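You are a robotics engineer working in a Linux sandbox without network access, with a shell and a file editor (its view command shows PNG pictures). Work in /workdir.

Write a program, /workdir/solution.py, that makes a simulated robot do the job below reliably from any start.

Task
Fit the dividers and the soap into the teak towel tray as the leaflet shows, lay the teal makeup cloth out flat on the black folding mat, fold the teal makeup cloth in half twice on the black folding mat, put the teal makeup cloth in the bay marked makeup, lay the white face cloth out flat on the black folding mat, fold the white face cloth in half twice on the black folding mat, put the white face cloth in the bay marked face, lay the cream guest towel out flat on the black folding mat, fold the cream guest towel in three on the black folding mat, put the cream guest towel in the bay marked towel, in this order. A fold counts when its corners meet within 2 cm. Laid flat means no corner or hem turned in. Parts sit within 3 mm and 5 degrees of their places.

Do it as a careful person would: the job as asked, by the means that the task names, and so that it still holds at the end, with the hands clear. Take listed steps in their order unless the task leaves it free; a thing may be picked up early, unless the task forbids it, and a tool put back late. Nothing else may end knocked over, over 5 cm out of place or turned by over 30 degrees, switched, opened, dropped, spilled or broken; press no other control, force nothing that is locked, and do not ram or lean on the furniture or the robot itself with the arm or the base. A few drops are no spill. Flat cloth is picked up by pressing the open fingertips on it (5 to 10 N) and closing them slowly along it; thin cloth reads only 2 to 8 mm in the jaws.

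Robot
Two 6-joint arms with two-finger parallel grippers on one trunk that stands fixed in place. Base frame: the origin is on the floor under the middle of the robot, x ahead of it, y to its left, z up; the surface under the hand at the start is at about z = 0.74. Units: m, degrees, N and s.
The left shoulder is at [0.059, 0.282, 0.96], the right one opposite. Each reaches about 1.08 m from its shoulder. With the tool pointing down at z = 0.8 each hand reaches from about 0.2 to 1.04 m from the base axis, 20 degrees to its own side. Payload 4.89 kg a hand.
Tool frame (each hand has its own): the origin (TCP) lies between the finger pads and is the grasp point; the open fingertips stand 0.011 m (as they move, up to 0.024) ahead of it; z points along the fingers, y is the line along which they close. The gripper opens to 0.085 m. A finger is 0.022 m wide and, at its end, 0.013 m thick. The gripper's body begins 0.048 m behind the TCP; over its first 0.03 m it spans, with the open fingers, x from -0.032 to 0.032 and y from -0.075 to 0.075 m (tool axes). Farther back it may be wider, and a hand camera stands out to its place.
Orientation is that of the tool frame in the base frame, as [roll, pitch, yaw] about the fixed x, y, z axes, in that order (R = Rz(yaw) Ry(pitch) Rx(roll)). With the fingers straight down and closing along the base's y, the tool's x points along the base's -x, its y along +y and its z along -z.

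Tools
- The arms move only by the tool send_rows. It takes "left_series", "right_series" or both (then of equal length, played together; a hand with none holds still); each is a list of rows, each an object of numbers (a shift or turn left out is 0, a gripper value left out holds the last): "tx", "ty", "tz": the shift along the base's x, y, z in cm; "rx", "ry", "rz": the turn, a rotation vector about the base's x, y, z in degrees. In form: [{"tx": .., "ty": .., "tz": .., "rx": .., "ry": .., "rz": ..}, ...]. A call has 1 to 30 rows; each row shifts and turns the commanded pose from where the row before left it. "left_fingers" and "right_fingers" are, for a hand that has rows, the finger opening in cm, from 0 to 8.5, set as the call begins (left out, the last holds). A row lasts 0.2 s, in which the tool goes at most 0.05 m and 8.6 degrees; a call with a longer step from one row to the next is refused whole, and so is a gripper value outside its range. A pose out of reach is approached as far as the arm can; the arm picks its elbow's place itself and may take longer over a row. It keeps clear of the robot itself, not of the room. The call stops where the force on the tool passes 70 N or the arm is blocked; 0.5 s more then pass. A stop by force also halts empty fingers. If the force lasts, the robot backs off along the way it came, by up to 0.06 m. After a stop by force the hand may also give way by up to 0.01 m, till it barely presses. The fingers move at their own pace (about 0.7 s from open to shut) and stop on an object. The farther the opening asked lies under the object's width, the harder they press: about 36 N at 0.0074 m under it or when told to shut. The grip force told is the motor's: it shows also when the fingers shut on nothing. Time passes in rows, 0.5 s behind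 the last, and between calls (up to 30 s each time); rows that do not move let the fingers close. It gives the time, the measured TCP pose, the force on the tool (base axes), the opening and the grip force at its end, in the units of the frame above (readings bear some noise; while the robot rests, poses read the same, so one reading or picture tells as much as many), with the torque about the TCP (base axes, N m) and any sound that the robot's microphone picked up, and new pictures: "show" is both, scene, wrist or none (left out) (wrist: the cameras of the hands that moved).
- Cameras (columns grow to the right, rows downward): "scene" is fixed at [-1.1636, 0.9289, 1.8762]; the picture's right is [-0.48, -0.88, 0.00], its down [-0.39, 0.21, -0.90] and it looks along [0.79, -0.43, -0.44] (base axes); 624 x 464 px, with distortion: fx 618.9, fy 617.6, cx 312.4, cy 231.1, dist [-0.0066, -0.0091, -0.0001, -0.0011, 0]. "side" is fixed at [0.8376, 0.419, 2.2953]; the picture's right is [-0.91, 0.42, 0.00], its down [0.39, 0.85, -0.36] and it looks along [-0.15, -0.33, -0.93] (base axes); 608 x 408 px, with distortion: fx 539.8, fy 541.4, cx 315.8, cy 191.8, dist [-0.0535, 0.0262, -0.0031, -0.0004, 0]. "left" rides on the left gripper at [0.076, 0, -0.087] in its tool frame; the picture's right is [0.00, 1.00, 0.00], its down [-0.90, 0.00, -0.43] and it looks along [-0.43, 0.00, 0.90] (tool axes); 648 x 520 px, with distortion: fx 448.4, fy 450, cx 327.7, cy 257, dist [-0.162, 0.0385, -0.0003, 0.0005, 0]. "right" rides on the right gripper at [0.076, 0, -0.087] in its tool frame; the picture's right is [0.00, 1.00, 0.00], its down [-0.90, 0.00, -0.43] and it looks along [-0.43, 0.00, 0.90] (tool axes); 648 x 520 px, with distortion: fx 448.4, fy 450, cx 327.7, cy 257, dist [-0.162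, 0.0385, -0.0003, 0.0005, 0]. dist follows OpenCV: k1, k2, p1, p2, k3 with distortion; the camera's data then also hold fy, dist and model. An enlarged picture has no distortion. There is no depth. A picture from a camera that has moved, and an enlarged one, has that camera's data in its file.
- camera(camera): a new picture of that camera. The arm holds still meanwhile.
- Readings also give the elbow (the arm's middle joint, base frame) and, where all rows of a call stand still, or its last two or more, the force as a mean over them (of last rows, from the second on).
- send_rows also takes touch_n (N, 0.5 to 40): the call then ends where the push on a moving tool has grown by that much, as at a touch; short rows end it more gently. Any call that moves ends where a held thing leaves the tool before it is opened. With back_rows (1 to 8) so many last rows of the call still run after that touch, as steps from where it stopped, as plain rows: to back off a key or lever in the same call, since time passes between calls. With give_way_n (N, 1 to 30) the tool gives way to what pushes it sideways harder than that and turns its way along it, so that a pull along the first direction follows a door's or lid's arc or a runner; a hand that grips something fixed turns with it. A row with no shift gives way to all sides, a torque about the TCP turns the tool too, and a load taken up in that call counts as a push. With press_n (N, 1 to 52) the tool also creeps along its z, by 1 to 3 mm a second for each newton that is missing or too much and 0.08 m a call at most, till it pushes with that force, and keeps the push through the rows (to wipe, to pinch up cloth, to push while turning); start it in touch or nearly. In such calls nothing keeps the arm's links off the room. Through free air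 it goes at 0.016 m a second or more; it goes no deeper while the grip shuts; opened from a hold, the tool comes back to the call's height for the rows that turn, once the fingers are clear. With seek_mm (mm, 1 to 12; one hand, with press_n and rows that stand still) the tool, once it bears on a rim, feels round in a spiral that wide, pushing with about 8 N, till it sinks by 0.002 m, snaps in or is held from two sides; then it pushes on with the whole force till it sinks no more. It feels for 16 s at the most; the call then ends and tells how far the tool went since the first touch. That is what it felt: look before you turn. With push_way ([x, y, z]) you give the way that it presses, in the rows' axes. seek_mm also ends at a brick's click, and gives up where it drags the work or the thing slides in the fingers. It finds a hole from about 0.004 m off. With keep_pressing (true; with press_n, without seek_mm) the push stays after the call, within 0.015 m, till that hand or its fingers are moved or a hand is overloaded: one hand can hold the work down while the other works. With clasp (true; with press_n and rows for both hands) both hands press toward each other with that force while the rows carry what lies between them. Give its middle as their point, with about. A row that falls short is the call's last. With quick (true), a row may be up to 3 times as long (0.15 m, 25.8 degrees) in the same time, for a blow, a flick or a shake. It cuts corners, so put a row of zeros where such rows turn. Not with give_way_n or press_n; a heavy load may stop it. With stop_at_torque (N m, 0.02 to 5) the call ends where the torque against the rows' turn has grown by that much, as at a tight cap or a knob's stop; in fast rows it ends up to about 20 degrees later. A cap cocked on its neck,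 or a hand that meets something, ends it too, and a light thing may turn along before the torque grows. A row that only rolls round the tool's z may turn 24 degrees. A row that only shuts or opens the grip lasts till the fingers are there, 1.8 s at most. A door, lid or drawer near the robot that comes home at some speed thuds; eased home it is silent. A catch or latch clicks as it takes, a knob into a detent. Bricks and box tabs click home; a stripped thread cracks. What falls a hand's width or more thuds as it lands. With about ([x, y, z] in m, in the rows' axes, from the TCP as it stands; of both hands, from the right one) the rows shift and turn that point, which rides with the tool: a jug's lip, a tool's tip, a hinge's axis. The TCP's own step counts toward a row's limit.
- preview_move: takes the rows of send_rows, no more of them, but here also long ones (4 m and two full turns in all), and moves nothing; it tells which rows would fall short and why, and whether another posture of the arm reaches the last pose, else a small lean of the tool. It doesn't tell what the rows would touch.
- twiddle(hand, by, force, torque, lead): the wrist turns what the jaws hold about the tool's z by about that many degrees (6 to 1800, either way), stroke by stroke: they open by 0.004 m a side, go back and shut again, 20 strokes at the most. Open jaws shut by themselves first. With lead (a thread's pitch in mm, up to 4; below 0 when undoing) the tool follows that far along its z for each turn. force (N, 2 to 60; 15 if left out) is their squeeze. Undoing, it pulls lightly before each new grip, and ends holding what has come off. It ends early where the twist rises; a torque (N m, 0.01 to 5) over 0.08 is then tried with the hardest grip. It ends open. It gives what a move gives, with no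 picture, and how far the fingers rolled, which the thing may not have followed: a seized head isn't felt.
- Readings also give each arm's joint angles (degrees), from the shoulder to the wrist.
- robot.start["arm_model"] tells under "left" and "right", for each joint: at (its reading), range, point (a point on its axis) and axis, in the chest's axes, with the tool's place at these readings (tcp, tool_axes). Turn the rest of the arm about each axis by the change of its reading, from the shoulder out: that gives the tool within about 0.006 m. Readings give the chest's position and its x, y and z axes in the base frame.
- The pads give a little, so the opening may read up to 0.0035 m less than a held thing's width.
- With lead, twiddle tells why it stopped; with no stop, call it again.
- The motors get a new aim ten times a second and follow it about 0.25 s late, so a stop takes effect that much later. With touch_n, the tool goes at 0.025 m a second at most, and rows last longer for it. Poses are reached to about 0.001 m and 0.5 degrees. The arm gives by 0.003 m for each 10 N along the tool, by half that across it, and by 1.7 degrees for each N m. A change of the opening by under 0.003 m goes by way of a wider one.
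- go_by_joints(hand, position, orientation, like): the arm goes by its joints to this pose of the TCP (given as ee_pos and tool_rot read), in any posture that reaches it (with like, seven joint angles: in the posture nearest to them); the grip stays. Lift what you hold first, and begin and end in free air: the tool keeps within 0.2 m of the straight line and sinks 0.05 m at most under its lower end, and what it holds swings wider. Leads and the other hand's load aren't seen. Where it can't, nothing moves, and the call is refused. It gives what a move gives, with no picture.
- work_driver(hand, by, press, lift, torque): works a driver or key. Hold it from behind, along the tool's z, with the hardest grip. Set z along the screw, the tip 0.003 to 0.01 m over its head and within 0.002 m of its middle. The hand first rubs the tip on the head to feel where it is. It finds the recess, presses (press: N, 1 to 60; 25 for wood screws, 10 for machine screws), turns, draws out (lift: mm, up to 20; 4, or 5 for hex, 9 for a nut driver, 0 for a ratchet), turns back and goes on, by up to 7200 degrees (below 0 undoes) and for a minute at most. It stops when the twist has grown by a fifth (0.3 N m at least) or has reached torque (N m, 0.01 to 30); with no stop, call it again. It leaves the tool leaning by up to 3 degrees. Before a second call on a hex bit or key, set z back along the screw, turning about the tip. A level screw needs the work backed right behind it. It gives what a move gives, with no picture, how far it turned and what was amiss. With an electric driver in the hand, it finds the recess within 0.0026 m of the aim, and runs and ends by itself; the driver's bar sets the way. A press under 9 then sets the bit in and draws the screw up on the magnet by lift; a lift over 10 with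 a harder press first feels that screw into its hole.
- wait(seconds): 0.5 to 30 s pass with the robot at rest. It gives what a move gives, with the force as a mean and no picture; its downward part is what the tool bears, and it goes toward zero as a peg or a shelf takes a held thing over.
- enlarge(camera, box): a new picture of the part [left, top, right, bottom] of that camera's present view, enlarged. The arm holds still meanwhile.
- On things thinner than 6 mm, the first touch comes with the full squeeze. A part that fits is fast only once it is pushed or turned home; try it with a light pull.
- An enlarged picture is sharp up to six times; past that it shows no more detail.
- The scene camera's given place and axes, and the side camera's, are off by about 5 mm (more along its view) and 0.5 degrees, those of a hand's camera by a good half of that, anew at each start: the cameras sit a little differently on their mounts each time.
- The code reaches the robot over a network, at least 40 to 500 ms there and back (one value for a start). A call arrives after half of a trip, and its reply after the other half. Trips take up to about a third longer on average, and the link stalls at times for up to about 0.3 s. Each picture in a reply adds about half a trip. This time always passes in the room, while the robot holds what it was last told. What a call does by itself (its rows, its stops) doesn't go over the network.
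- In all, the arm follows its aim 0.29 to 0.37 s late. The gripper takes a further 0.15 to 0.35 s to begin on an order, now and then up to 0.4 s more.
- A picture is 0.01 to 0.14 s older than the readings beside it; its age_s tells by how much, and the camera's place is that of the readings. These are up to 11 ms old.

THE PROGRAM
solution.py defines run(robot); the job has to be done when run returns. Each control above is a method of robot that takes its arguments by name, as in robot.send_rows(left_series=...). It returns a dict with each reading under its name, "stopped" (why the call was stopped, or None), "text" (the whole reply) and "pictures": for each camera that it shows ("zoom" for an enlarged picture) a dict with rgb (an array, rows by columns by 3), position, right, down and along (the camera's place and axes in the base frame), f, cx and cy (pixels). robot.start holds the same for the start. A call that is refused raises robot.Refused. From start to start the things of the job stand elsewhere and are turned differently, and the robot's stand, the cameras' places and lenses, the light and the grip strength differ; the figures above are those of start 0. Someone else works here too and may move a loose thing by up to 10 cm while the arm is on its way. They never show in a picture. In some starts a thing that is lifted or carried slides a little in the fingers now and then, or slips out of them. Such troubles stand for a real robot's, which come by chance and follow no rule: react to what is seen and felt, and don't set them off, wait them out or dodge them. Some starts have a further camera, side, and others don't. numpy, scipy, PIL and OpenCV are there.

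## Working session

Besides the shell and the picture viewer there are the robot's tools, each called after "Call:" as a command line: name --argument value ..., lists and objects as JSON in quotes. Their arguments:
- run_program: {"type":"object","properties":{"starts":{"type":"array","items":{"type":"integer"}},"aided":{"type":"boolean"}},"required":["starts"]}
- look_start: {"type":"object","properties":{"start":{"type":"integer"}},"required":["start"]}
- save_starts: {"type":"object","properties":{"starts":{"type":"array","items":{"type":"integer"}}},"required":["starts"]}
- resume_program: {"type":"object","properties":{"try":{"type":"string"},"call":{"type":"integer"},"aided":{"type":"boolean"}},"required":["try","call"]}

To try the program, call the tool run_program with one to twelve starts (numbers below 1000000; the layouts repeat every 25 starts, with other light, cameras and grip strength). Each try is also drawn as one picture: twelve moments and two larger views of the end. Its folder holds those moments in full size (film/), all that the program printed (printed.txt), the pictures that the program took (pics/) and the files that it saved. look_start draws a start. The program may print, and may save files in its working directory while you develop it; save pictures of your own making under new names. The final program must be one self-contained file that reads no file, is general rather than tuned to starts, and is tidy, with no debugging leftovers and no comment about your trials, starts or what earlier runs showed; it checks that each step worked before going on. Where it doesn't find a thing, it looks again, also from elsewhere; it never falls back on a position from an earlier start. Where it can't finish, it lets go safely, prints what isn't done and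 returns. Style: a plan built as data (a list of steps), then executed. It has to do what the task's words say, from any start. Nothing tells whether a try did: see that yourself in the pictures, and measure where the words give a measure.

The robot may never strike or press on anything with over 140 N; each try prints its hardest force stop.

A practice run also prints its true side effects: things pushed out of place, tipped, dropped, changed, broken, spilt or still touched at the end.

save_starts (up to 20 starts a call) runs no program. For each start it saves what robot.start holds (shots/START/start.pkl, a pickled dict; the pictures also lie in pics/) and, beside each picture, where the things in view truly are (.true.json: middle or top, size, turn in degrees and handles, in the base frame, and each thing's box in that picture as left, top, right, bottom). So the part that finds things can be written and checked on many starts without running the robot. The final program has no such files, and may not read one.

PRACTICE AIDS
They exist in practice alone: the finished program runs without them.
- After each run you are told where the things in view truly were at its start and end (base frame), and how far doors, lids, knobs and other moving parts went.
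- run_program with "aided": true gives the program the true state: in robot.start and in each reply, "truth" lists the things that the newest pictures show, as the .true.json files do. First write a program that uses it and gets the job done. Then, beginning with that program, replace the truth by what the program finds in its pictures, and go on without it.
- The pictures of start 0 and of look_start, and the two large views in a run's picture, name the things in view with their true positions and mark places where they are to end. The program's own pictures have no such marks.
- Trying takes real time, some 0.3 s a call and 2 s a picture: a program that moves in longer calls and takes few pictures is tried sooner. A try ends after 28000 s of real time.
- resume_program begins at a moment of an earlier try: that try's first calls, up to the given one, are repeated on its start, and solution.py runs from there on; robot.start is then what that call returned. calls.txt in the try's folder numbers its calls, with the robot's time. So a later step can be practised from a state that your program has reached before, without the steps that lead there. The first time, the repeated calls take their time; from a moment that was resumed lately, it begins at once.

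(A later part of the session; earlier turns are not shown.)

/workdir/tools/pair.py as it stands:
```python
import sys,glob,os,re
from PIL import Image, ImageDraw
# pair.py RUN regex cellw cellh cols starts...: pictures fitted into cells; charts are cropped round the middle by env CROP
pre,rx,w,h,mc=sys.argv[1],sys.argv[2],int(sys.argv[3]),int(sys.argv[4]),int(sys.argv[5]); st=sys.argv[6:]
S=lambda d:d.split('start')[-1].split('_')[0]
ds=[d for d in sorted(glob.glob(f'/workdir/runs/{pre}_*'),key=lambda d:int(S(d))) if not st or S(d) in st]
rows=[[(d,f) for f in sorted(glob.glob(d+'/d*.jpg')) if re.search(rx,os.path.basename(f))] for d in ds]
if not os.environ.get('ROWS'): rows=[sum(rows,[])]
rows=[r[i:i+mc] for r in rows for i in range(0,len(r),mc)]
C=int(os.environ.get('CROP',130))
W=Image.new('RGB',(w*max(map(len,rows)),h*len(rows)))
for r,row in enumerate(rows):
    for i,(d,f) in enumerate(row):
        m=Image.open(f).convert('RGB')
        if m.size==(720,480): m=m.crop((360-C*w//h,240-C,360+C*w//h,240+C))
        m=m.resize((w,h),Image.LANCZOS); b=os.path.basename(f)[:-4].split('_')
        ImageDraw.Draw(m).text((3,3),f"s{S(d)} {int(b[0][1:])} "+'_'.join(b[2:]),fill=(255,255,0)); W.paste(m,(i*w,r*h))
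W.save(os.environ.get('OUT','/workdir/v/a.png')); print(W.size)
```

View /workdir/v/a.png

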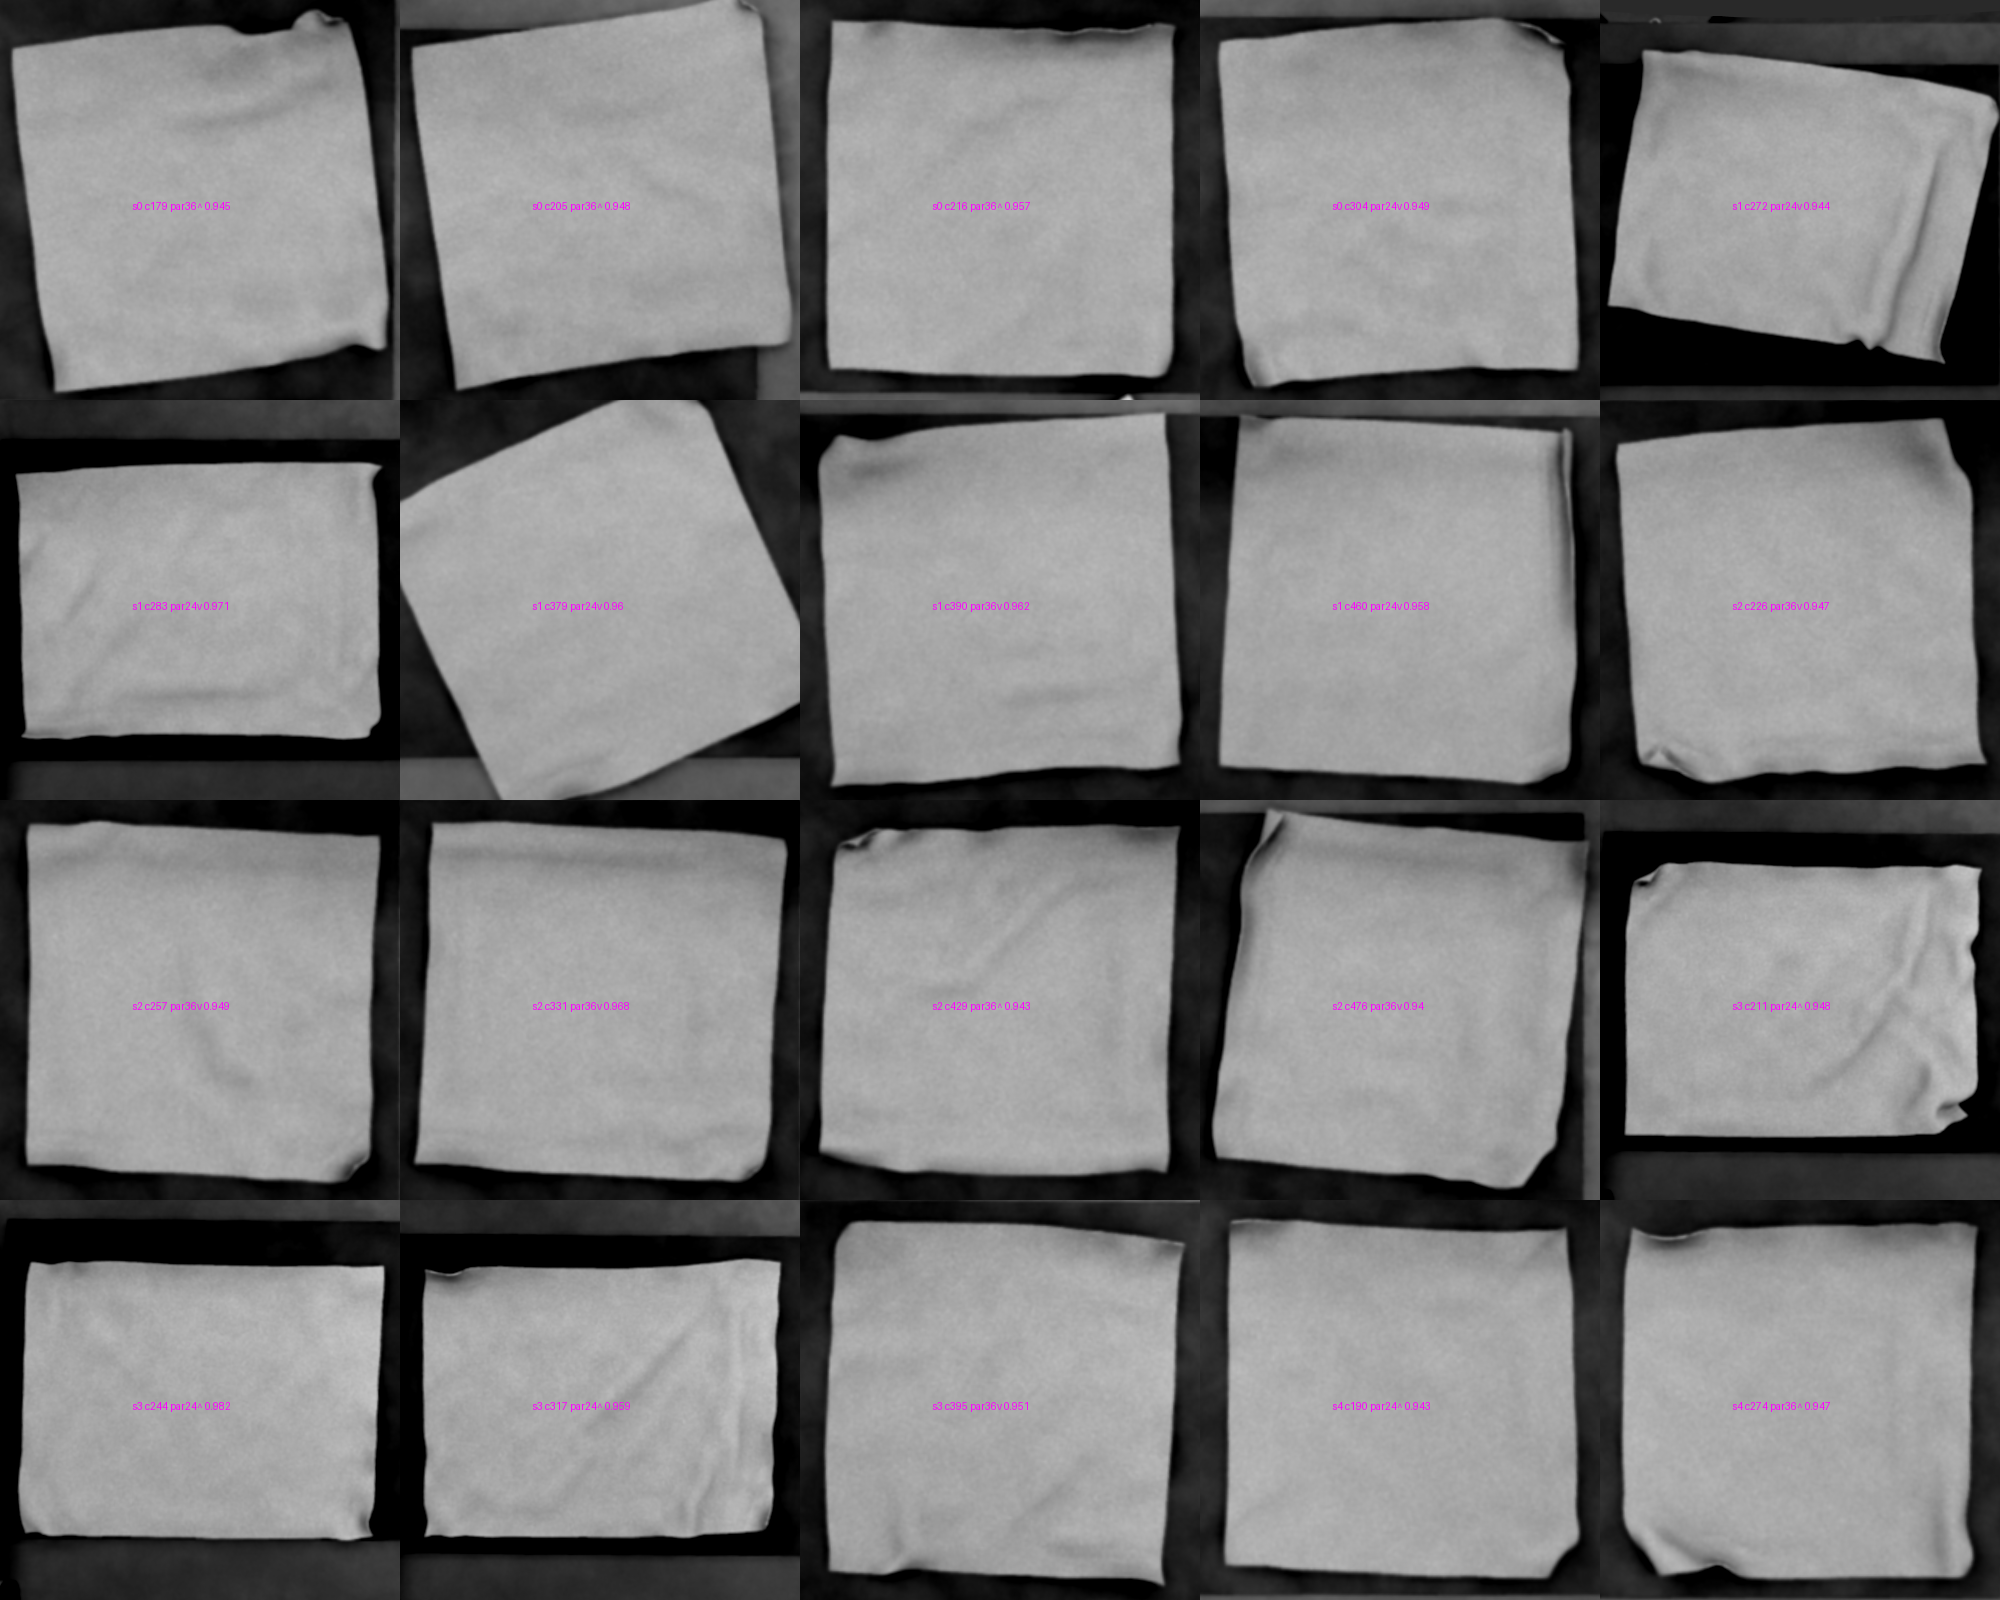

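```bash
cd /workdir; for s in 3 15; do n=$(grep -n 'TROUBLE lay_flat' runs/021_start$s/log.txt | head -1 | cut -d: -f1); sed -n "$((n-22)),$((n))p" runs/021_start$s/log.txt | cut -c1-330; echo ======; done
```

```text
390 t=905.8 (10) 13  L [0.6795,0.1074,0.7796] [180,0,90] F[-1.4,1.0,5.7] w0.0019 g29.0 R [0.6805,-0.0484,0.7775] [-180,0,-90] F[-0.2,0.9,-0.3] w0.0021 g29.4 
391 t=908.6 (6) 1 {'left_fingers': 5.0, 'right_fingers': 5.0} L [0.6801,0.1074,0.7806] [180,0,90] F[-0.6,-0.5,-0.6] w0.0498 g0.1 R [0.6804,-0.0485,0.7777] [-180,0,-90] F[-0.7,0.3,-0.7] w0.0499 g0.0 
392 t=911.0 (4) 7  L [0.7435,0.1103,0.7693] [180,0,90] F[0.1,0.2,-0.7] w0.0498 g0.0 R [0.7449,-0.0494,0.7713] [180,0,-90] F[0.0,0.2,-0.1] w0.0499 g0.1 
393 t=912.3 (2) 2  L [0.7457,0.1089,0.8406] [180,0,90] F[0.6,0.0,-0.2] w0.0498 g0.0 R [0.7461,-0.0479,0.8423] [-180,0,-90] F[0.8,0.4,-0.2] w0.0499 g0.1 
394 t=915.9 (2) 12 {'left_fingers': 8.5} L [0.6484,0.0272,1.1365] [-180,-14,180] F[0.0,-0.1,-0.1] w0.085 g0.1 R [0.3997,-0.386,1.0421] [-180,0,-120] F[1.3,-0.1,0.2] w0.0499 g0.0 
395 camera {'camera': 'left'}
# STATE whole 0.951 [243.885 243.378 247.368 239.859] [345.113 343.959] [3.128 5.102 4.87  5.902] [ 0.406  6.168 10.821  5.191] [-4.29   4.486]
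# smooth [0.474 0.161] 2.5 [array([-47.239,   1.358,  -1.468]), array([-47.239,  -1.358,   1.468])]
396 t=920.8 (3) 14 {'left_fingers': 0, 'right_fingers': 0} L [0.52,0.1137,0.8195] [180,2,133] F[0.4,0.8,-0.1] w0.0 g21.4 R [0.6296,-0.0169,0.8159] [-180,-2,133] F[-0.2,0.1,0.9] w0.0002 g23.9 
397 t=922.4 (1) 3  L [0.5204,0.1088,0.7717] [-180,2,133] F[1.0,-1.0,0.0] w0.0 g21.3 R [0.6327,-0.0079,0.771] [180,-2,133] F[-0.1,-0.3,-0.6] w0.0002 g23.8 
398 t=924.1 (3) 4 {'press_n': 12, 'keep_pressing': True} R [0.6329,-0.0076,0.7683] [180,-2,133] F[-4.8,-1.7,13.9] w0.0002 g23.3 
399 t=925.7 (3) 3 {'press_n': 2.5} L [0.5203,0.1088,0.7692] [-180,2,133] F[-0.5,-0.1,0.2] w0.0 g21.0 
400 t=928.9 (7) 11 {'press_n': 2.5} L [0.4641,0.1716,0.7684] [-180,2,132] F[0.9,-2.6,3.5] w0.0 g21.5 
401 t=930.3 (2) 2  L [0.4626,0.173,0.8175] [-180,2,132] F[-0.3,0.9,0.3] w0.0 g21.8 R [0.6316,-0.0077,0.8127] [180,-2,133] F[-1.0,-0.8,0.5] w0.0002 g23.5 
# smooth [ 0.462 -0.082] 2.5 [array([42.235, -1.481, -1.344]), array([42.235,  1.481,  1.344])]
402 t=936.4 (3) 24 {'left_fingers': 0, 'right_fingers': 0} L [0.6344,0.0732,0.8169] [179,-2,-138] F[0.3,-0.7,0.5] w0.0 g21.1 R [0.5146,-0.0356,0.8174] [180,2,-138] F[-0.1,0.1,-0.1] w0.0002 g23.0 
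403 t=938.0 (2) 3  L [0.6381,0.0783,0.772] [-180,-2,-138] F[0.5,-0.9,0.0] w0.0 g21.6 R [0.5135,-0.0369,0.772] [-180,2,-138] F[-0.3,0.9,-1.6] w0.0002 g23.6 
404 t=939.8 (3) 4 {'press_n': 12, 'keep_pressing': True} L [0.6379,0.0783,0.7684] [-180,-2,-138] F[-4.3,1.7,14.1] w0.0 g21.2 
405 t=941.4 (3) 3 {'press_n': 2.5} R [0.5129,-0.0364,0.7692] [-180,2,-138] F[0.3,0.5,0.5] w0.0002 g22.9 
406 t=944.5 (7) 11 {'press_n': 2.5} R [0.4528,-0.0919,0.7686] [180,3,-138] F[5.9,6.6,2.7] w0.0002 g22.8 
407 t=945.9 (3) 2  L [0.6372,0.0776,0.8119] [-180,-2,-138] F[-2.5,-2.6,-0.1] w0.0 g21.2 R [0.4533,-0.0943,0.8156] [180,2,-138] F[1.5,2.0,-0.6] w0.0002 g23.4 
408 t=947.9 (5) 8 {'left_fingers': 8.5} L [0.6274,0.0426,0.9723] [179,-9,-163] F[0.5,-0.2,-0.3] w0.0851 g0.1 R [0.4352,-0.2388,0.9406] [-179,4,-128] F[-0.6,1.2,0.7] w0.0002 g23.2 stops so far: 1, the hardest at 70 N stopped in row 6 (left hand): the force on the tool passed its limit at 70 N (the readings are from after the stop
# TROUBLE lay_flat stopped in row 6 (left hand): the force on the tool passed its limit at 70 N (the readings are from after the stop); the commanded pose is now the measured one
======
160 t=293.4 (4) 21 {'left_fingers': 3.4, 'right_fingers': 3.4} L [0.5809,-0.0716,0.8267] [179,4,167] F[0.7,0.1,-0.3] w0.0341 g0.0 R [0.7516,-0.1151,0.8294] [-179,4,-13] F[0.2,-0.2,-0.8] w0.0335 g0.0 
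161 t=295.0 (1) 3  L [0.5815,-0.0755,0.7741] [179,4,167] F[0.0,-0.4,-0.2] w0.0341 g0.1 R [0.7507,-0.1137,0.7733] [-179,4,-13] F[-0.1,-0.1,-0.5] w0.0335 g0.0 
162 t=296.6 (3) 4 {'press_n': 7} L [0.582,-0.0762,0.7674] [178,4,167] F[-4.1,2.1,11.8] w0.0341 g0.4 R [0.7506,-0.1136,0.7673] [-179,4,-13] F[0.2,-1.2,9.9] w0.0339 g1.0 
163 t=298.8 (6) 4 {'left_fingers': 0, 'right_fingers': 0, 'press_n': 7} L [0.5829,-0.0747,0.7683] [178,4,167] F[2.5,3.2,6.3] w0.0022 g44.3 R [0.7512,-0.1112,0.7689] [-178,4,-13] F[0.6,5.1,7.8] w0.002 g43.5 
# closed [('left', 0.0022, 44.3), ('right', 0.002, 43.5)]
# pinched 0.034 [('left', 0.0022, 44.3, 4), ('right', 0.002, 43.5, 4)]
164 t=303.0 (11) 17  L [0.458,0.0111,1.0243] [-180,0,90] F[-0.2,-0.6,-0.6] w0.0022 g43.6 R [0.4586,-0.16,1.0243] [180,0,-90] F[-0.3,0.9,-0.8] w0.002 g44.2 
165 t=307.3 (12) 13  L [0.7278,0.0123,0.7766] [-180,0,90] F[-0.5,0.1,0.5] w0.0022 g44.2 R [0.7285,-0.1576,0.7758] [-180,0,-90] F[-0.5,0.4,-0.6] w0.0025 g44.4 
166 t=308.9 (3) 1 {'left_fingers': 5.0, 'right_fingers': 5.0} L [0.7278,0.0122,0.7766] [-180,0,90] F[-0.2,-0.6,-0.7] w0.0497 g0.1 R [0.7285,-0.1577,0.7759] [-180,0,-90] F[0.2,0.0,-0.6] w0.0507 g0.1 
167 t=311.0 (4) 7  L [0.794,0.0116,0.7725] [-180,0,90] F[0.0,-0.2,-0.3] w0.0497 g0.0 R [0.7942,-0.1562,0.7723] [-180,0,-90] F[-0.4,0.1,-0.4] w0.0507 g0.1 
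168 t=312.2 (2) 2  L [0.7969,0.0126,0.8395] [-180,0,90] F[0.5,-0.1,0.1] w0.0496 g0.2 R [0.7944,-0.1582,0.842] [-180,0,-90] F[-0.2,0.0,-0.6] w0.0507 g0.1 
169 t=315.7 (2) 12 {'right_fingers': 8.5} L [0.4417,0.298,1.045] [180,0,120] F[-0.3,0.7,0.7] w0.05 g0.1 R [0.6957,-0.1203,1.1348] [180,-14,-180] F[-0.2,-0.1,-0.1] w0.0853 g0.0 
170 camera {'camera': 'right'}
# STATE whole 0.963 [251.268 239.944 241.91  247.303] [345.596 347.575] [1.729 4.123 1.536 4.286] [ 5.486 12.841  1.558  1.037] [-9.719 49.336]
# smooth [0.51  0.052] 2.5 [array([-44.563,   1.425,  -1.403]), array([-44.563,  -1.425,   1.403])]
171 t=319.3 (3) 9 {'left_fingers': 0, 'right_fingers': 0} L [0.558,0.0021,0.8158] [-180,2,136] F[-0.8,-0.5,-0.6] w0.0 g35.1 R [0.6763,-0.1114,0.8181] [180,-2,136] F[-0.1,0.0,0.0] w0.0001 g34.7 
172 t=320.6 (2) 3  L [0.5608,0.0039,0.7738] [-180,2,136] F[0.3,0.2,-0.2] w0.0 g35.0 R [0.6785,-0.1137,0.7717] [-180,-2,135] F[0.8,0.0,-0.6] w0.0001 g34.5 
173 t=322.2 (3) 4 {'press_n': 12, 'keep_pressing': True} R [0.6783,-0.1136,0.7682] [-180,-2,135] F[-4.4,-2.0,13.9] w0.0001 g34.4 
174 t=323.6 (3) 3 {'press_n': 2.5} L [0.5613,0.0038,0.7705] [-180,2,136] F[-0.2,0.3,1.3] w0.0 g35.4 
175 t=326.6 (7) 11 {'press_n': 2.5} L [0.504,0.0592,0.7684] [180,3,136] F[14.0,-14.0,2.6] w0.0 g35.5 
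176 t=327.8 (3) 2  L [0.5012,0.0604,0.8167] [180,3,136] F[10.2,-9.4,0.7] w0.0 g35.7 R [0.6766,-0.114,0.813] [-180,-2,135] F[-10.8,10.0,-0.9] w0.0001 g34.8 
177 t=329.2 (4) 8 {'right_fingers': 8.5} L [0.4966,0.1396,0.893] [180,6,131] F[2.3,-0.5,-0.5] w0.0 g35.3 R [0.6714,-0.0853,0.905] [-179,-8,148] F[1.5,-0.4,-3.0] w0.0672 g1.4 stops so far: 1, the hardest at 94 N stopped in row 5 (right hand): the force on the tool passed its limit at 94 N (the readings are from after the stop); t
# TROUBLE lay_flat stopped in row 5 (right hand): the force on the tool passed its limit at 94 N (the readings are from after the stop); the commanded pose is now the measured one
======
```

```bash
cd /workdir; for s in 0 1 2 3 4 6 7 9 11 14 15 19; do echo "== $s"; head -1500 runs/021_start$s/log.txt | grep -E '^# (pocket|TRUTH|TROUBLE fit|grip |inserted|pressed)' | python -c "
import sys,re
for l in sys.stdin:
    if 'TRUTH' in l:
        t=eval(l[8:]); d={x['name']:x for x in t}
        print('   T',{n[:12]:(x.get('middle') or x.get('top'),x.get('turn')) for n,x in d.items() if 'soap' in n or 'towel' in n})
    else: print(l.rstrip()[:130])
"; done | head -170
```

```text
== 0
# grip right -0.023 0 0 0 True
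# inserted long divider [-1.812 -0.382  4.602] [-0.077  0.599  0.1  ]
# pressed long divider -0.00029985378378705185 [-0.1  0.2  1.2]
# grip right 0 0 0 0 True
# inserted short divider [-0.07   1.647 -4.   ] [-0.085 -0.1   -0.098]
# pressed short divider -0.0003999634459189716 [1.  0.5 2.4]
# grip right 0 -90 0 0 True
# inserted soap [ 0.575 -0.547  0.1  ] [0.015 0.099 0.   ]
   T {'green bath s': (None, None), 'bay marked t': ([0.666, -0.531, 0.746], None)}
# pocket [-0.824  1.081] -0.9228513685457926 0.7631578947368421 1.0
== 1
# grip right -0.06 0 20 -4 True
# inserted long divider [-1.352  0.307 -3.914] [ 0.071  0.289 -0.071]
# pressed long divider -0.0003995247997296003 [-0.1 -0.7  0.7]
# grip right 0 0 20 0 True
# inserted short divider [ 0.258  1.973 -4.114] [ 0.097  0.157 -0.1  ]
# pressed short divider -0.0002998172299286672 [ 0.2 -0.6  1.9]
# grip left 0 90 0 0 True
# inserted soap [1.255 0.16  0.2  ] [ 0.083  0.5   -0.1  ]
   T {'green bath s': (None, None), 'bay marked t': ([0.718, -0.181, 0.746], None)}
# pocket [0.948 0.677] 0.7522653144080067 0.7631578947368421 0.989010989010989
== 2
# grip right 0.023 0 0 0 True
# inserted long divider [-1.827  0.377 -4.3  ] [-0.002  0.401 -0.101]
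# pressed long divider -0.0003998172299286562 [-0.4  0.6  0.9]
# grip right 0 0 0 0 True
# inserted short divider [-0.501  2.314 -4.199] [ 0.244  0.202 -0.2  ]
# pressed short divider -0.0002996710139383518 [-0.7 -0.2  1. ]
# grip right 0 -90 0 0 True
# inserted soap [0.673 0.39  7.1  ] [ 0.164 -0.001 -0.001]
   T {'green bath s': (None, None), 'bay marked t': ([0.717, -0.68, 0.746], None)}
# pocket [2.108 2.131] 0.9341426383864331 0.7368421052631579 1.0
   T {'green bath s': (None, None), 'bay marked t': ([0.717, -0.68, 0.746], None)}
# pocket [-0.228  2.607] 0.07639071354569182 0.7894736842105263 1.0
   T {'green bath s': (None, None), 'bay marked t': ([0.717, -0.68, 0.746], None)}
# pocket [-0.243  2.476] 0.3470654111739435 0.7105263157894737 1.0
# TROUBLE fit the fingers met something beside the soap
# TROUBLE fit the soap is not in sight
# TROUBLE fit the soap is not in sight
== 3
# grip right -0.023 0 0 0 True
# inserted long divider [-1.333  0.539 -4.1  ] [-0.164 -0.101 -0.4  ]
# pressed long divider -0.00019992689189352042 [0.  0.3 1.4]
# grip right 0 0 0 0 True
# inserted short divider [0.084 1.4   0.5  ] [0.01 0.1  0.2 ]
# pressed short divider -9.981722992868924e-05 [-0.3  0.3  1.2]
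# grip right 0 -90 0 0 True
# inserted soap [ 0.443 -1.07   0.   ] [-0.003  0.2   -0.1  ]
   T {'green bath s': (None, None), 'bay marked t': ([0.667, -0.432, 0.746], None)}
# pocket [ 0.547 -2.384] 0.2119922936116012 0.7368421052631579 1.0
# TROUBLE fit the fingers met something beside the soap
# TROUBLE fit the soap is not in sight
# TROUBLE fit the soap is not in sight
== 4
# grip right -0.023 0 0 0 True
# inserted long divider [-1.295  0.163 -4.1  ] [-0.126  0.199 -0.2  ]
# pressed long divider -0.00039970756846474664 [-0.3 -0.1  1.6]
# grip right 0 0 0 0 True
# inserted short divider [0.564 0.559 0.601] [ 0.023  0.4   -0.2  ]
# pressed short divider -0.0002999634459189826 [ 0.  -0.1  1.4]
# grip right 0 -90 0 0 True
# inserted soap [-0.49  -0.106  0.2  ] [-0.257  0.002  0.199]
   T {'green bath s': (None, None), 'bay marked t': ([0.718, -0.531, 0.746], None)}
# pocket [-0.211  0.786] 0.1287250190269873 0.7631578947368421 1.0
== 6
# grip right -0.023 0 0 0 True
# inserted long divider [-1.378  0.397 -3.901] [-0.187  0.001 -0.1  ]
# pressed long divider -0.0002999634459189826 [0.  0.2 0.9]
# grip right 0 0 0 0 True
# inserted short divider [-0.51  2.45  0.3 ] [ 0.116 -0.101  0.3  ]
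# pressed short divider -0.00039970756846474664 [0.6 0.1 2.1]
# grip right 0 -90 0 0 True
# TROUBLE fit the soap is not between the fingers
# TROUBLE fit the soap is not in sight
# TROUBLE fit the soap is not in sight
== 7
# grip right -0.023 0 0 0 True
# inserted long divider [-1.839  0.22  -4.399] [-0.104  0.6    0.2  ]
# pressed long divider -9.992689189353143e-05 [0.8 1.2 1.9]
# grip right 0 0 0 0 True
# inserted short divider [ 0.547  1.805 -4.   ] [ 0.103 -0.     0.2  ]
# pressed short divider -0.0002999634459189826 [ 0.4 -1.   1.2]
# grip right 0 -90 0 0 True
# inserted soap [ 0.475 -0.294  0.1  ] [ 0.029 -0.101  0.1  ]
   T {'green bath s': (None, None), 'bay marked t': ([0.619, -0.48, 0.746], None)}
# pocket [ 0.542 -0.376] 0.44868495671995845 0.7894736842105263 1.0
== 9
# grip right -0.023 0 0 0 True
# TROUBLE fit the long divider is not between the fingers
# grip right -0.023 0 0 0 True
# TROUBLE fit the long divider is not between the fingers
# TROUBLE fit the long divider is not in sight
# grip right 0 0 0 0 True
# inserted short divider [ 0.413  2.604 33.701] [-0.095  0.3   -0.3  ]
# TROUBLE fit the short divider did not go down
# grip right 0 0 0 0 True
# inserted short divider [ 0.026  1.74  29.7  ] [ 0.148 -0.099 -0.001]
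# TROUBLE fit the short divider did not go down
# grip right 0 0 0 0 True
# TROUBLE fit the short divider is not between the fingers
# grip right 0 -90 16 0 True
# inserted soap [-0.952  0.393  0.3  ] [ 0.3   -0.     0.084]
   T {'green bath s': (None, None), 'bay marked t': ([0.719, -0.38, 0.746], None)}
# pocket [-1.649 -1.211] 0.2227953360020507 0.7631578947368421 1.0
   T {'green bath s': (None, None), 'bay marked t': ([0.719, -0.38, 0.746], None)}
# pocket [0.289 2.903] 0.15599423847302774 0.7368421052631579 1.0
   T {'green bath s': (None, None), 'bay marked t': ([0.719, -0.38, 0.746], None)}
# pocket [0.135 0.489] -0.19104799367998737 0.6578947368421053 1.0
== 11
# grip right -0.023 0 0 0 True
# inserted long divider [-2.09   0.615  0.201] [0.09  0.3   0.201]
# pressed long divider -0.00019952479972962234 [ 0.3 -0.3  1.3]
# grip right 0 0 0 0 True
# inserted short divider [-0.498  1.361  0.6  ] [-0.128  0.001  0.101]
# pressed short divider -0.0003996710139383408 [0.6 0.  2.5]
# grip right 0 -90 0 0 True
# inserted soap [-0.505  0.127 -0.   ] [-0.175 -0.     0.   ]
   T {'green bath s': (None, None), 'bay marked t': ([0.566, -0.531, 0.746], None)}
# pocket [-2.171  2.069] -0.058711661504162294 0.7631578947368421 1.0
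   T {'green bath s': (None, None), 'bay marked t': ([0.566, -0.531, 0.746], None)}
# pocket [-0.505  2.128] 0.21082473024250703 0.7631578947368421 1.0
   T {'green bath s': (None, None), 'bay marked t': ([0.566, -0.531, 0.746], None)}
# pocket [0.241 2.697] 0.621998786763001 0.7631578947368421 1.0
# TROUBLE fit the fingers met something beside the soap
# TROUBLE fit the soap is not in sight
# TROUBLE fit the soap is not in sight
== 14
# grip right 0.023 0 0 -4 True
# inserted long divider [-0.65   0.185 -4.364] [ 0.022 -0.005 -0.   ]
# pressed long divider -0.00019996344591899362 [0.7 0.3 2.4]
# grip right 0 0 0 0 True
# inserted short divider [-0.282  2.072  0.5  ] [-0.164  0.     0.1  ]
# pressed short divider -0.0002996710139383518 [ 0.  -1.  -0.1]
# grip right 0 -90 0 0 True
# inserted soap [-0.188  1.22   0.3  ] [0.093 0.2   0.   ]
   T {'green bath s': (None, None), 'bay marked t': ([0.767, -0.63, 0.746], None)}
# pocket [-1.631  2.396] 0.946090721113535 0.7631578947368421 0.989010989010989
   T {'green bath s': (None, None), 'bay marked t': ([0.767, -0.63, 0.746], None)}
# pocket [-0.74  1.46] -0.14527506452685657 0.7368421052631579 1.0
   T {'green bath s': (None, None), 'bay marked t': ([0.767, -0.63, 0.746], None)}
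# pocket [-0.477  2.497] 0.12295014695236262 0.7631578947368421 1.0
   T {'green bath s': (None, None), 'bay marked t': ([0.767, -0.63, 0.746], None)}
# pocket [1.634 1.933] 0.42739566795881956 0.7631578947368421 1.0
   T {'green bath s': (None, None), 'bay marked t': ([0.767, -0.63, 0.746], None)}
# pocket [0.132 1.828] 0.5155170602305645 0.7631578947368421 1.0
# TROUBLE fit the soap won't lie in the middle of its pocket
# TROUBLE fit the soap is not in sight
# TROUBLE fit the soap is not in sight
== 15
# grip right 0.023 0 -12 -4 True
# inserted long divider [-2.43   0.742 29.502] [-0.024  0.412 -0.292]
# TROUBLE fit the long divider did not go down
# grip right -0.023 0 0 0 True
# inserted long divider [-1.695  0.482  1.4  ] [-0.045  0.102  0.399]
# pressed long divider -0.0002999268918935094 [ 1.4 -0.1  0.7]
# grip right 0 0 0 0 True
# inserted short divider [ 0.179  1.523 -3.7  ] [-0.079 -0.     0.   ]
# pressed short divider -9.985378378707388e-05 [-0.4  0.8  2.4]
# grip right 0 -90 0 0 True
# TROUBLE fit the soap is not between the fingers
# grip right 0 -90 0 0 True
# TROUBLE fit the fingers met something beside the soap
# grip right 0 -90 0 0 True
# TROUBLE fit the fingers met something beside the soap
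== 19
# grip right -0.023 0 12 0 True
# inserted long divider [-0.505  0.476 -4.374] [-0.02   0.299 -0.202]
# pressed long divider -0.00019992689189352042 [-0.5  1.1  2.4]
# grip right 0 0 0 0 True
```

```bash
cd /workdir; for s in 0 2 6 11; do ls runs/021_start$s/d*.jpg | grep -vE '_(heap|drag|part|whole|stretch|iron|fail)\.jpg' | xargs -n1 basename | tr '\n' ' '; echo; done; ROWS=1 CROP=100 python tools/pair.py 021 '_(fold1|fold2|Zgrip|Zhang|Zopen|inspect)\.jpg' 333 270 6 0 2 6 11
```

```text
d001_c87_leaflet.jpg d002_c89_leaflet.jpg d016_c218_first.jpg d017_c229_fold1.jpg d018_c231_fold1.jpg d019_c246_Zgrip.jpg d020_c248_Zhang.jpg d021_c254_fold2.jpg d022_c256_inspect.jpg 
d018_c333_first.jpg d019_c346_fold1.jpg d020_c356_Zgrip.jpg d021_c358_Zhang.jpg d022_c361_Zopen.jpg d023_c362_Wopen.jpg d024_c366_fold2.jpg d025_c368_fold2.jpg d026_c370_inspect.jpg 
d012_c213_flat.jpg d013_c226_fold3.jpg d014_c228_inspect.jpg d015_c232_pick.jpg d016_c240_Zgrip3.jpg d024_c309_first.jpg d025_c322_fold1.jpg d026_c324_fold1.jpg d027_c339_Zgrip.jpg d028_c341_Zhang.jpg d029_c347_fold2.jpg d030_c349_inspect.jpg 
d015_c282_first.jpg d016_c295_fold1.jpg d017_c303_Zgrip.jpg d018_c305_Zhang.jpg d019_c308_Zopen.jpg d020_c309_Wopen.jpg d021_c313_fold2.jpg d022_c315_fold2.jpg d023_c317_inspect.jpg 
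(1998, 1890)
```

View /workdir/v/a.png

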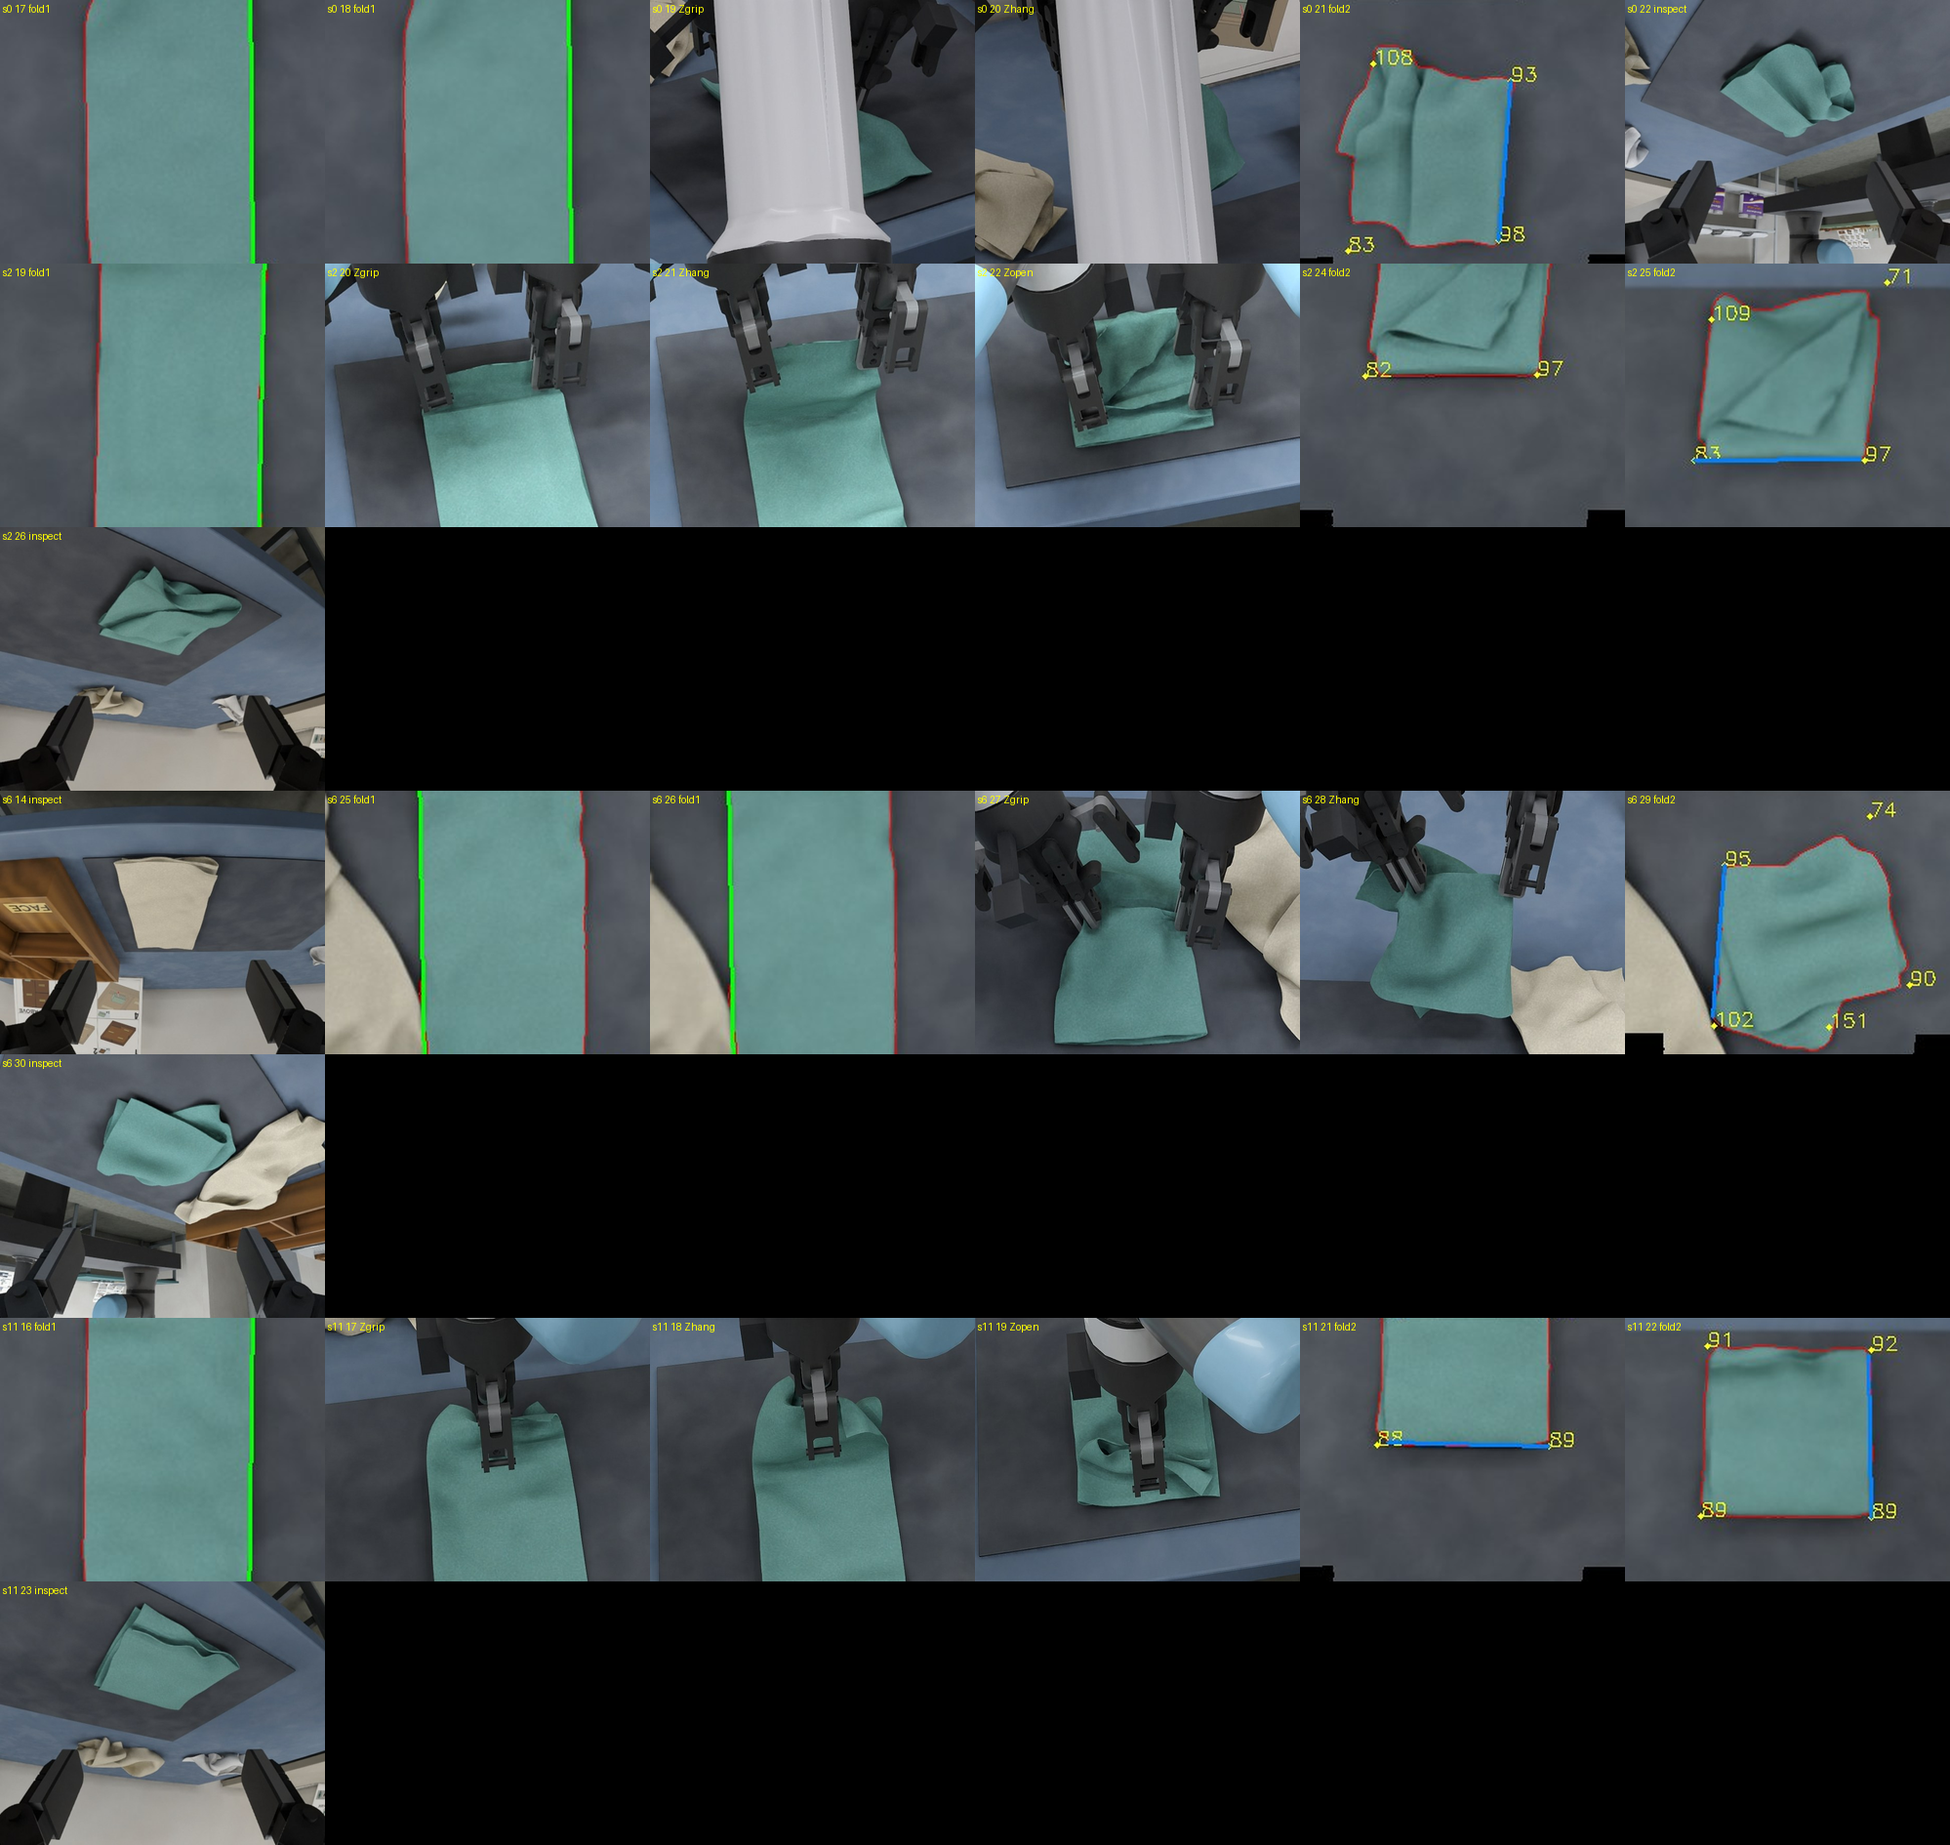

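```bash
cd /workdir; for s in 1 3 14 19 6; do grep -m1 '# CLOTH' runs/021_start$s/log.txt | grep -o "'w3.*"; head -1500 runs/021_start$s/log.txt | grep -E '^# pinched 0.0(58|68)'; done; ROWS=1 CROP=150 python tools/pair.py 021 '_(Zgrip3|Zhang3|Whang3|Zlaid3|bay|Zbay)\.jpg' 333 270 6 1 3 14 19 6; n=$(grep -n 'TROUBLE stow' runs/021_start6/log.txt | head -1 | cut -d: -f1); sed -n "$((n-14)),$((n))p" runs/021_start6/log.txt | cut -c1-250
```

```text
'w3': 0.058, 'flip': True, 'low': 0.014}
# pinched 0.058 [('right', 0.0061, 18.7, 3)]
'w3': 0.058, 'flip': False, 'low': 0.008}
# pinched 0.058 [('right', 0.0109, 26.1, 3)]
'w3': 0.058, 'flip': False, 'low': 0.008}
# pinched 0.058 [('right', 0.0047, 30.4, 3)]
'w3': 0.068, 'flip': True, 'low': 0.01}
# pinched 0.068 [('right', 0.0083, 43.4, 3)]
'w3': 0.068, 'flip': True, 'low': 0.01}
# pinched 0.068 [('right', 0.0712, 23.8, 3)]
(1998, 1350)
# tray 0.8803840279579163 [ 0.684 -0.348] 0.20129568254675273 0.9956896551724138
231 t=570.5 (2) 8 {'right_fingers': 8.5} L [0.4429,0.4504,1.0437] [-180,0,120] F[-0.5,-0.1,0.1] w0.0204 g0.0 R [0.6712,-0.0694,1.0364] [180,-14,-180] F[0.2,0.5,-0.4] w0.0851 g0.1 
232 camera {'camera': 'right'}
233 t=575.0 (2) 12 {'right_fingers': 6.8} L [0.4429,0.4504,1.0436] [-180,0,120] F[0.3,-0.7,-0.8] w0.0204 g0.0 R [0.5228,-0.0683,0.8279] [-177,0,-90] F[-0.4,-0.5,0.1] w0.0687 g0.1 
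234 t=576.6 (1) 3  R [0.5233,-0.0676,0.772] [-177,0,-90] F[-0.2,-1.0,0.2] w0.0687 g0.0 
235 t=578.5 (3) 4 {'press_n': 7} R [0.5232,-0.0676,0.7612] [-177,0,-90] F[1.0,0.0,-0.5] w0.0687 g0.0 
236 t=581.1 (6) 4 {'right_fingers': np.float64(4.9), 'press_n': 7} R [0.5262,-0.0671,0.7633] [-177,0,-90] F[-21.3,1.1,7.3] w0.0541 g15.9 
237 t=583.0 (4) 4 {'right_fingers': np.float64(3.0), 'press_n': 7} R [0.5273,-0.0672,0.7629] [-177,0,-90] F[-43.6,-1.4,4.8] w0.0564 g26.5 
238 t=585.5 (5) 4 {'right_fingers': np.float64(1.1), 'press_n': 7} R [0.5333,-0.0673,0.7592] [-180,0,-90] F[-49.6,-0.9,0.5] w0.0693 g23.8 
239 t=587.8 (5) 4 {'right_fingers': 0, 'press_n': 7} R [0.5345,-0.0671,0.7587] [-180,0,-90] F[-48.8,-2.5,4.0] w0.0712 g23.8 
# closed [('right', 0.0712, 23.8)]
# pinched 0.068 [('right', 0.0712, 23.8, 3)]
240 enlarge {'camera': 'scene', 'box': [298, 246, 375, 308]}
241 t=589.8 (3) 14  R [0.5322,-0.0672,0.7603] [-179,0,-90] F[-17.9,-1.5,3.7] w0.066 g18.3 stops so far: 1, the hardest at 98 N stopped in row 3 (right hand): the force on the tool passed its limit at 98 N (the readings are from after the stop); the c
# TROUBLE stow stopped in row 3 (right hand): the force on the tool passed its limit at 98 N (the readings are from after the stop); the commanded pose is now the measured one
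```

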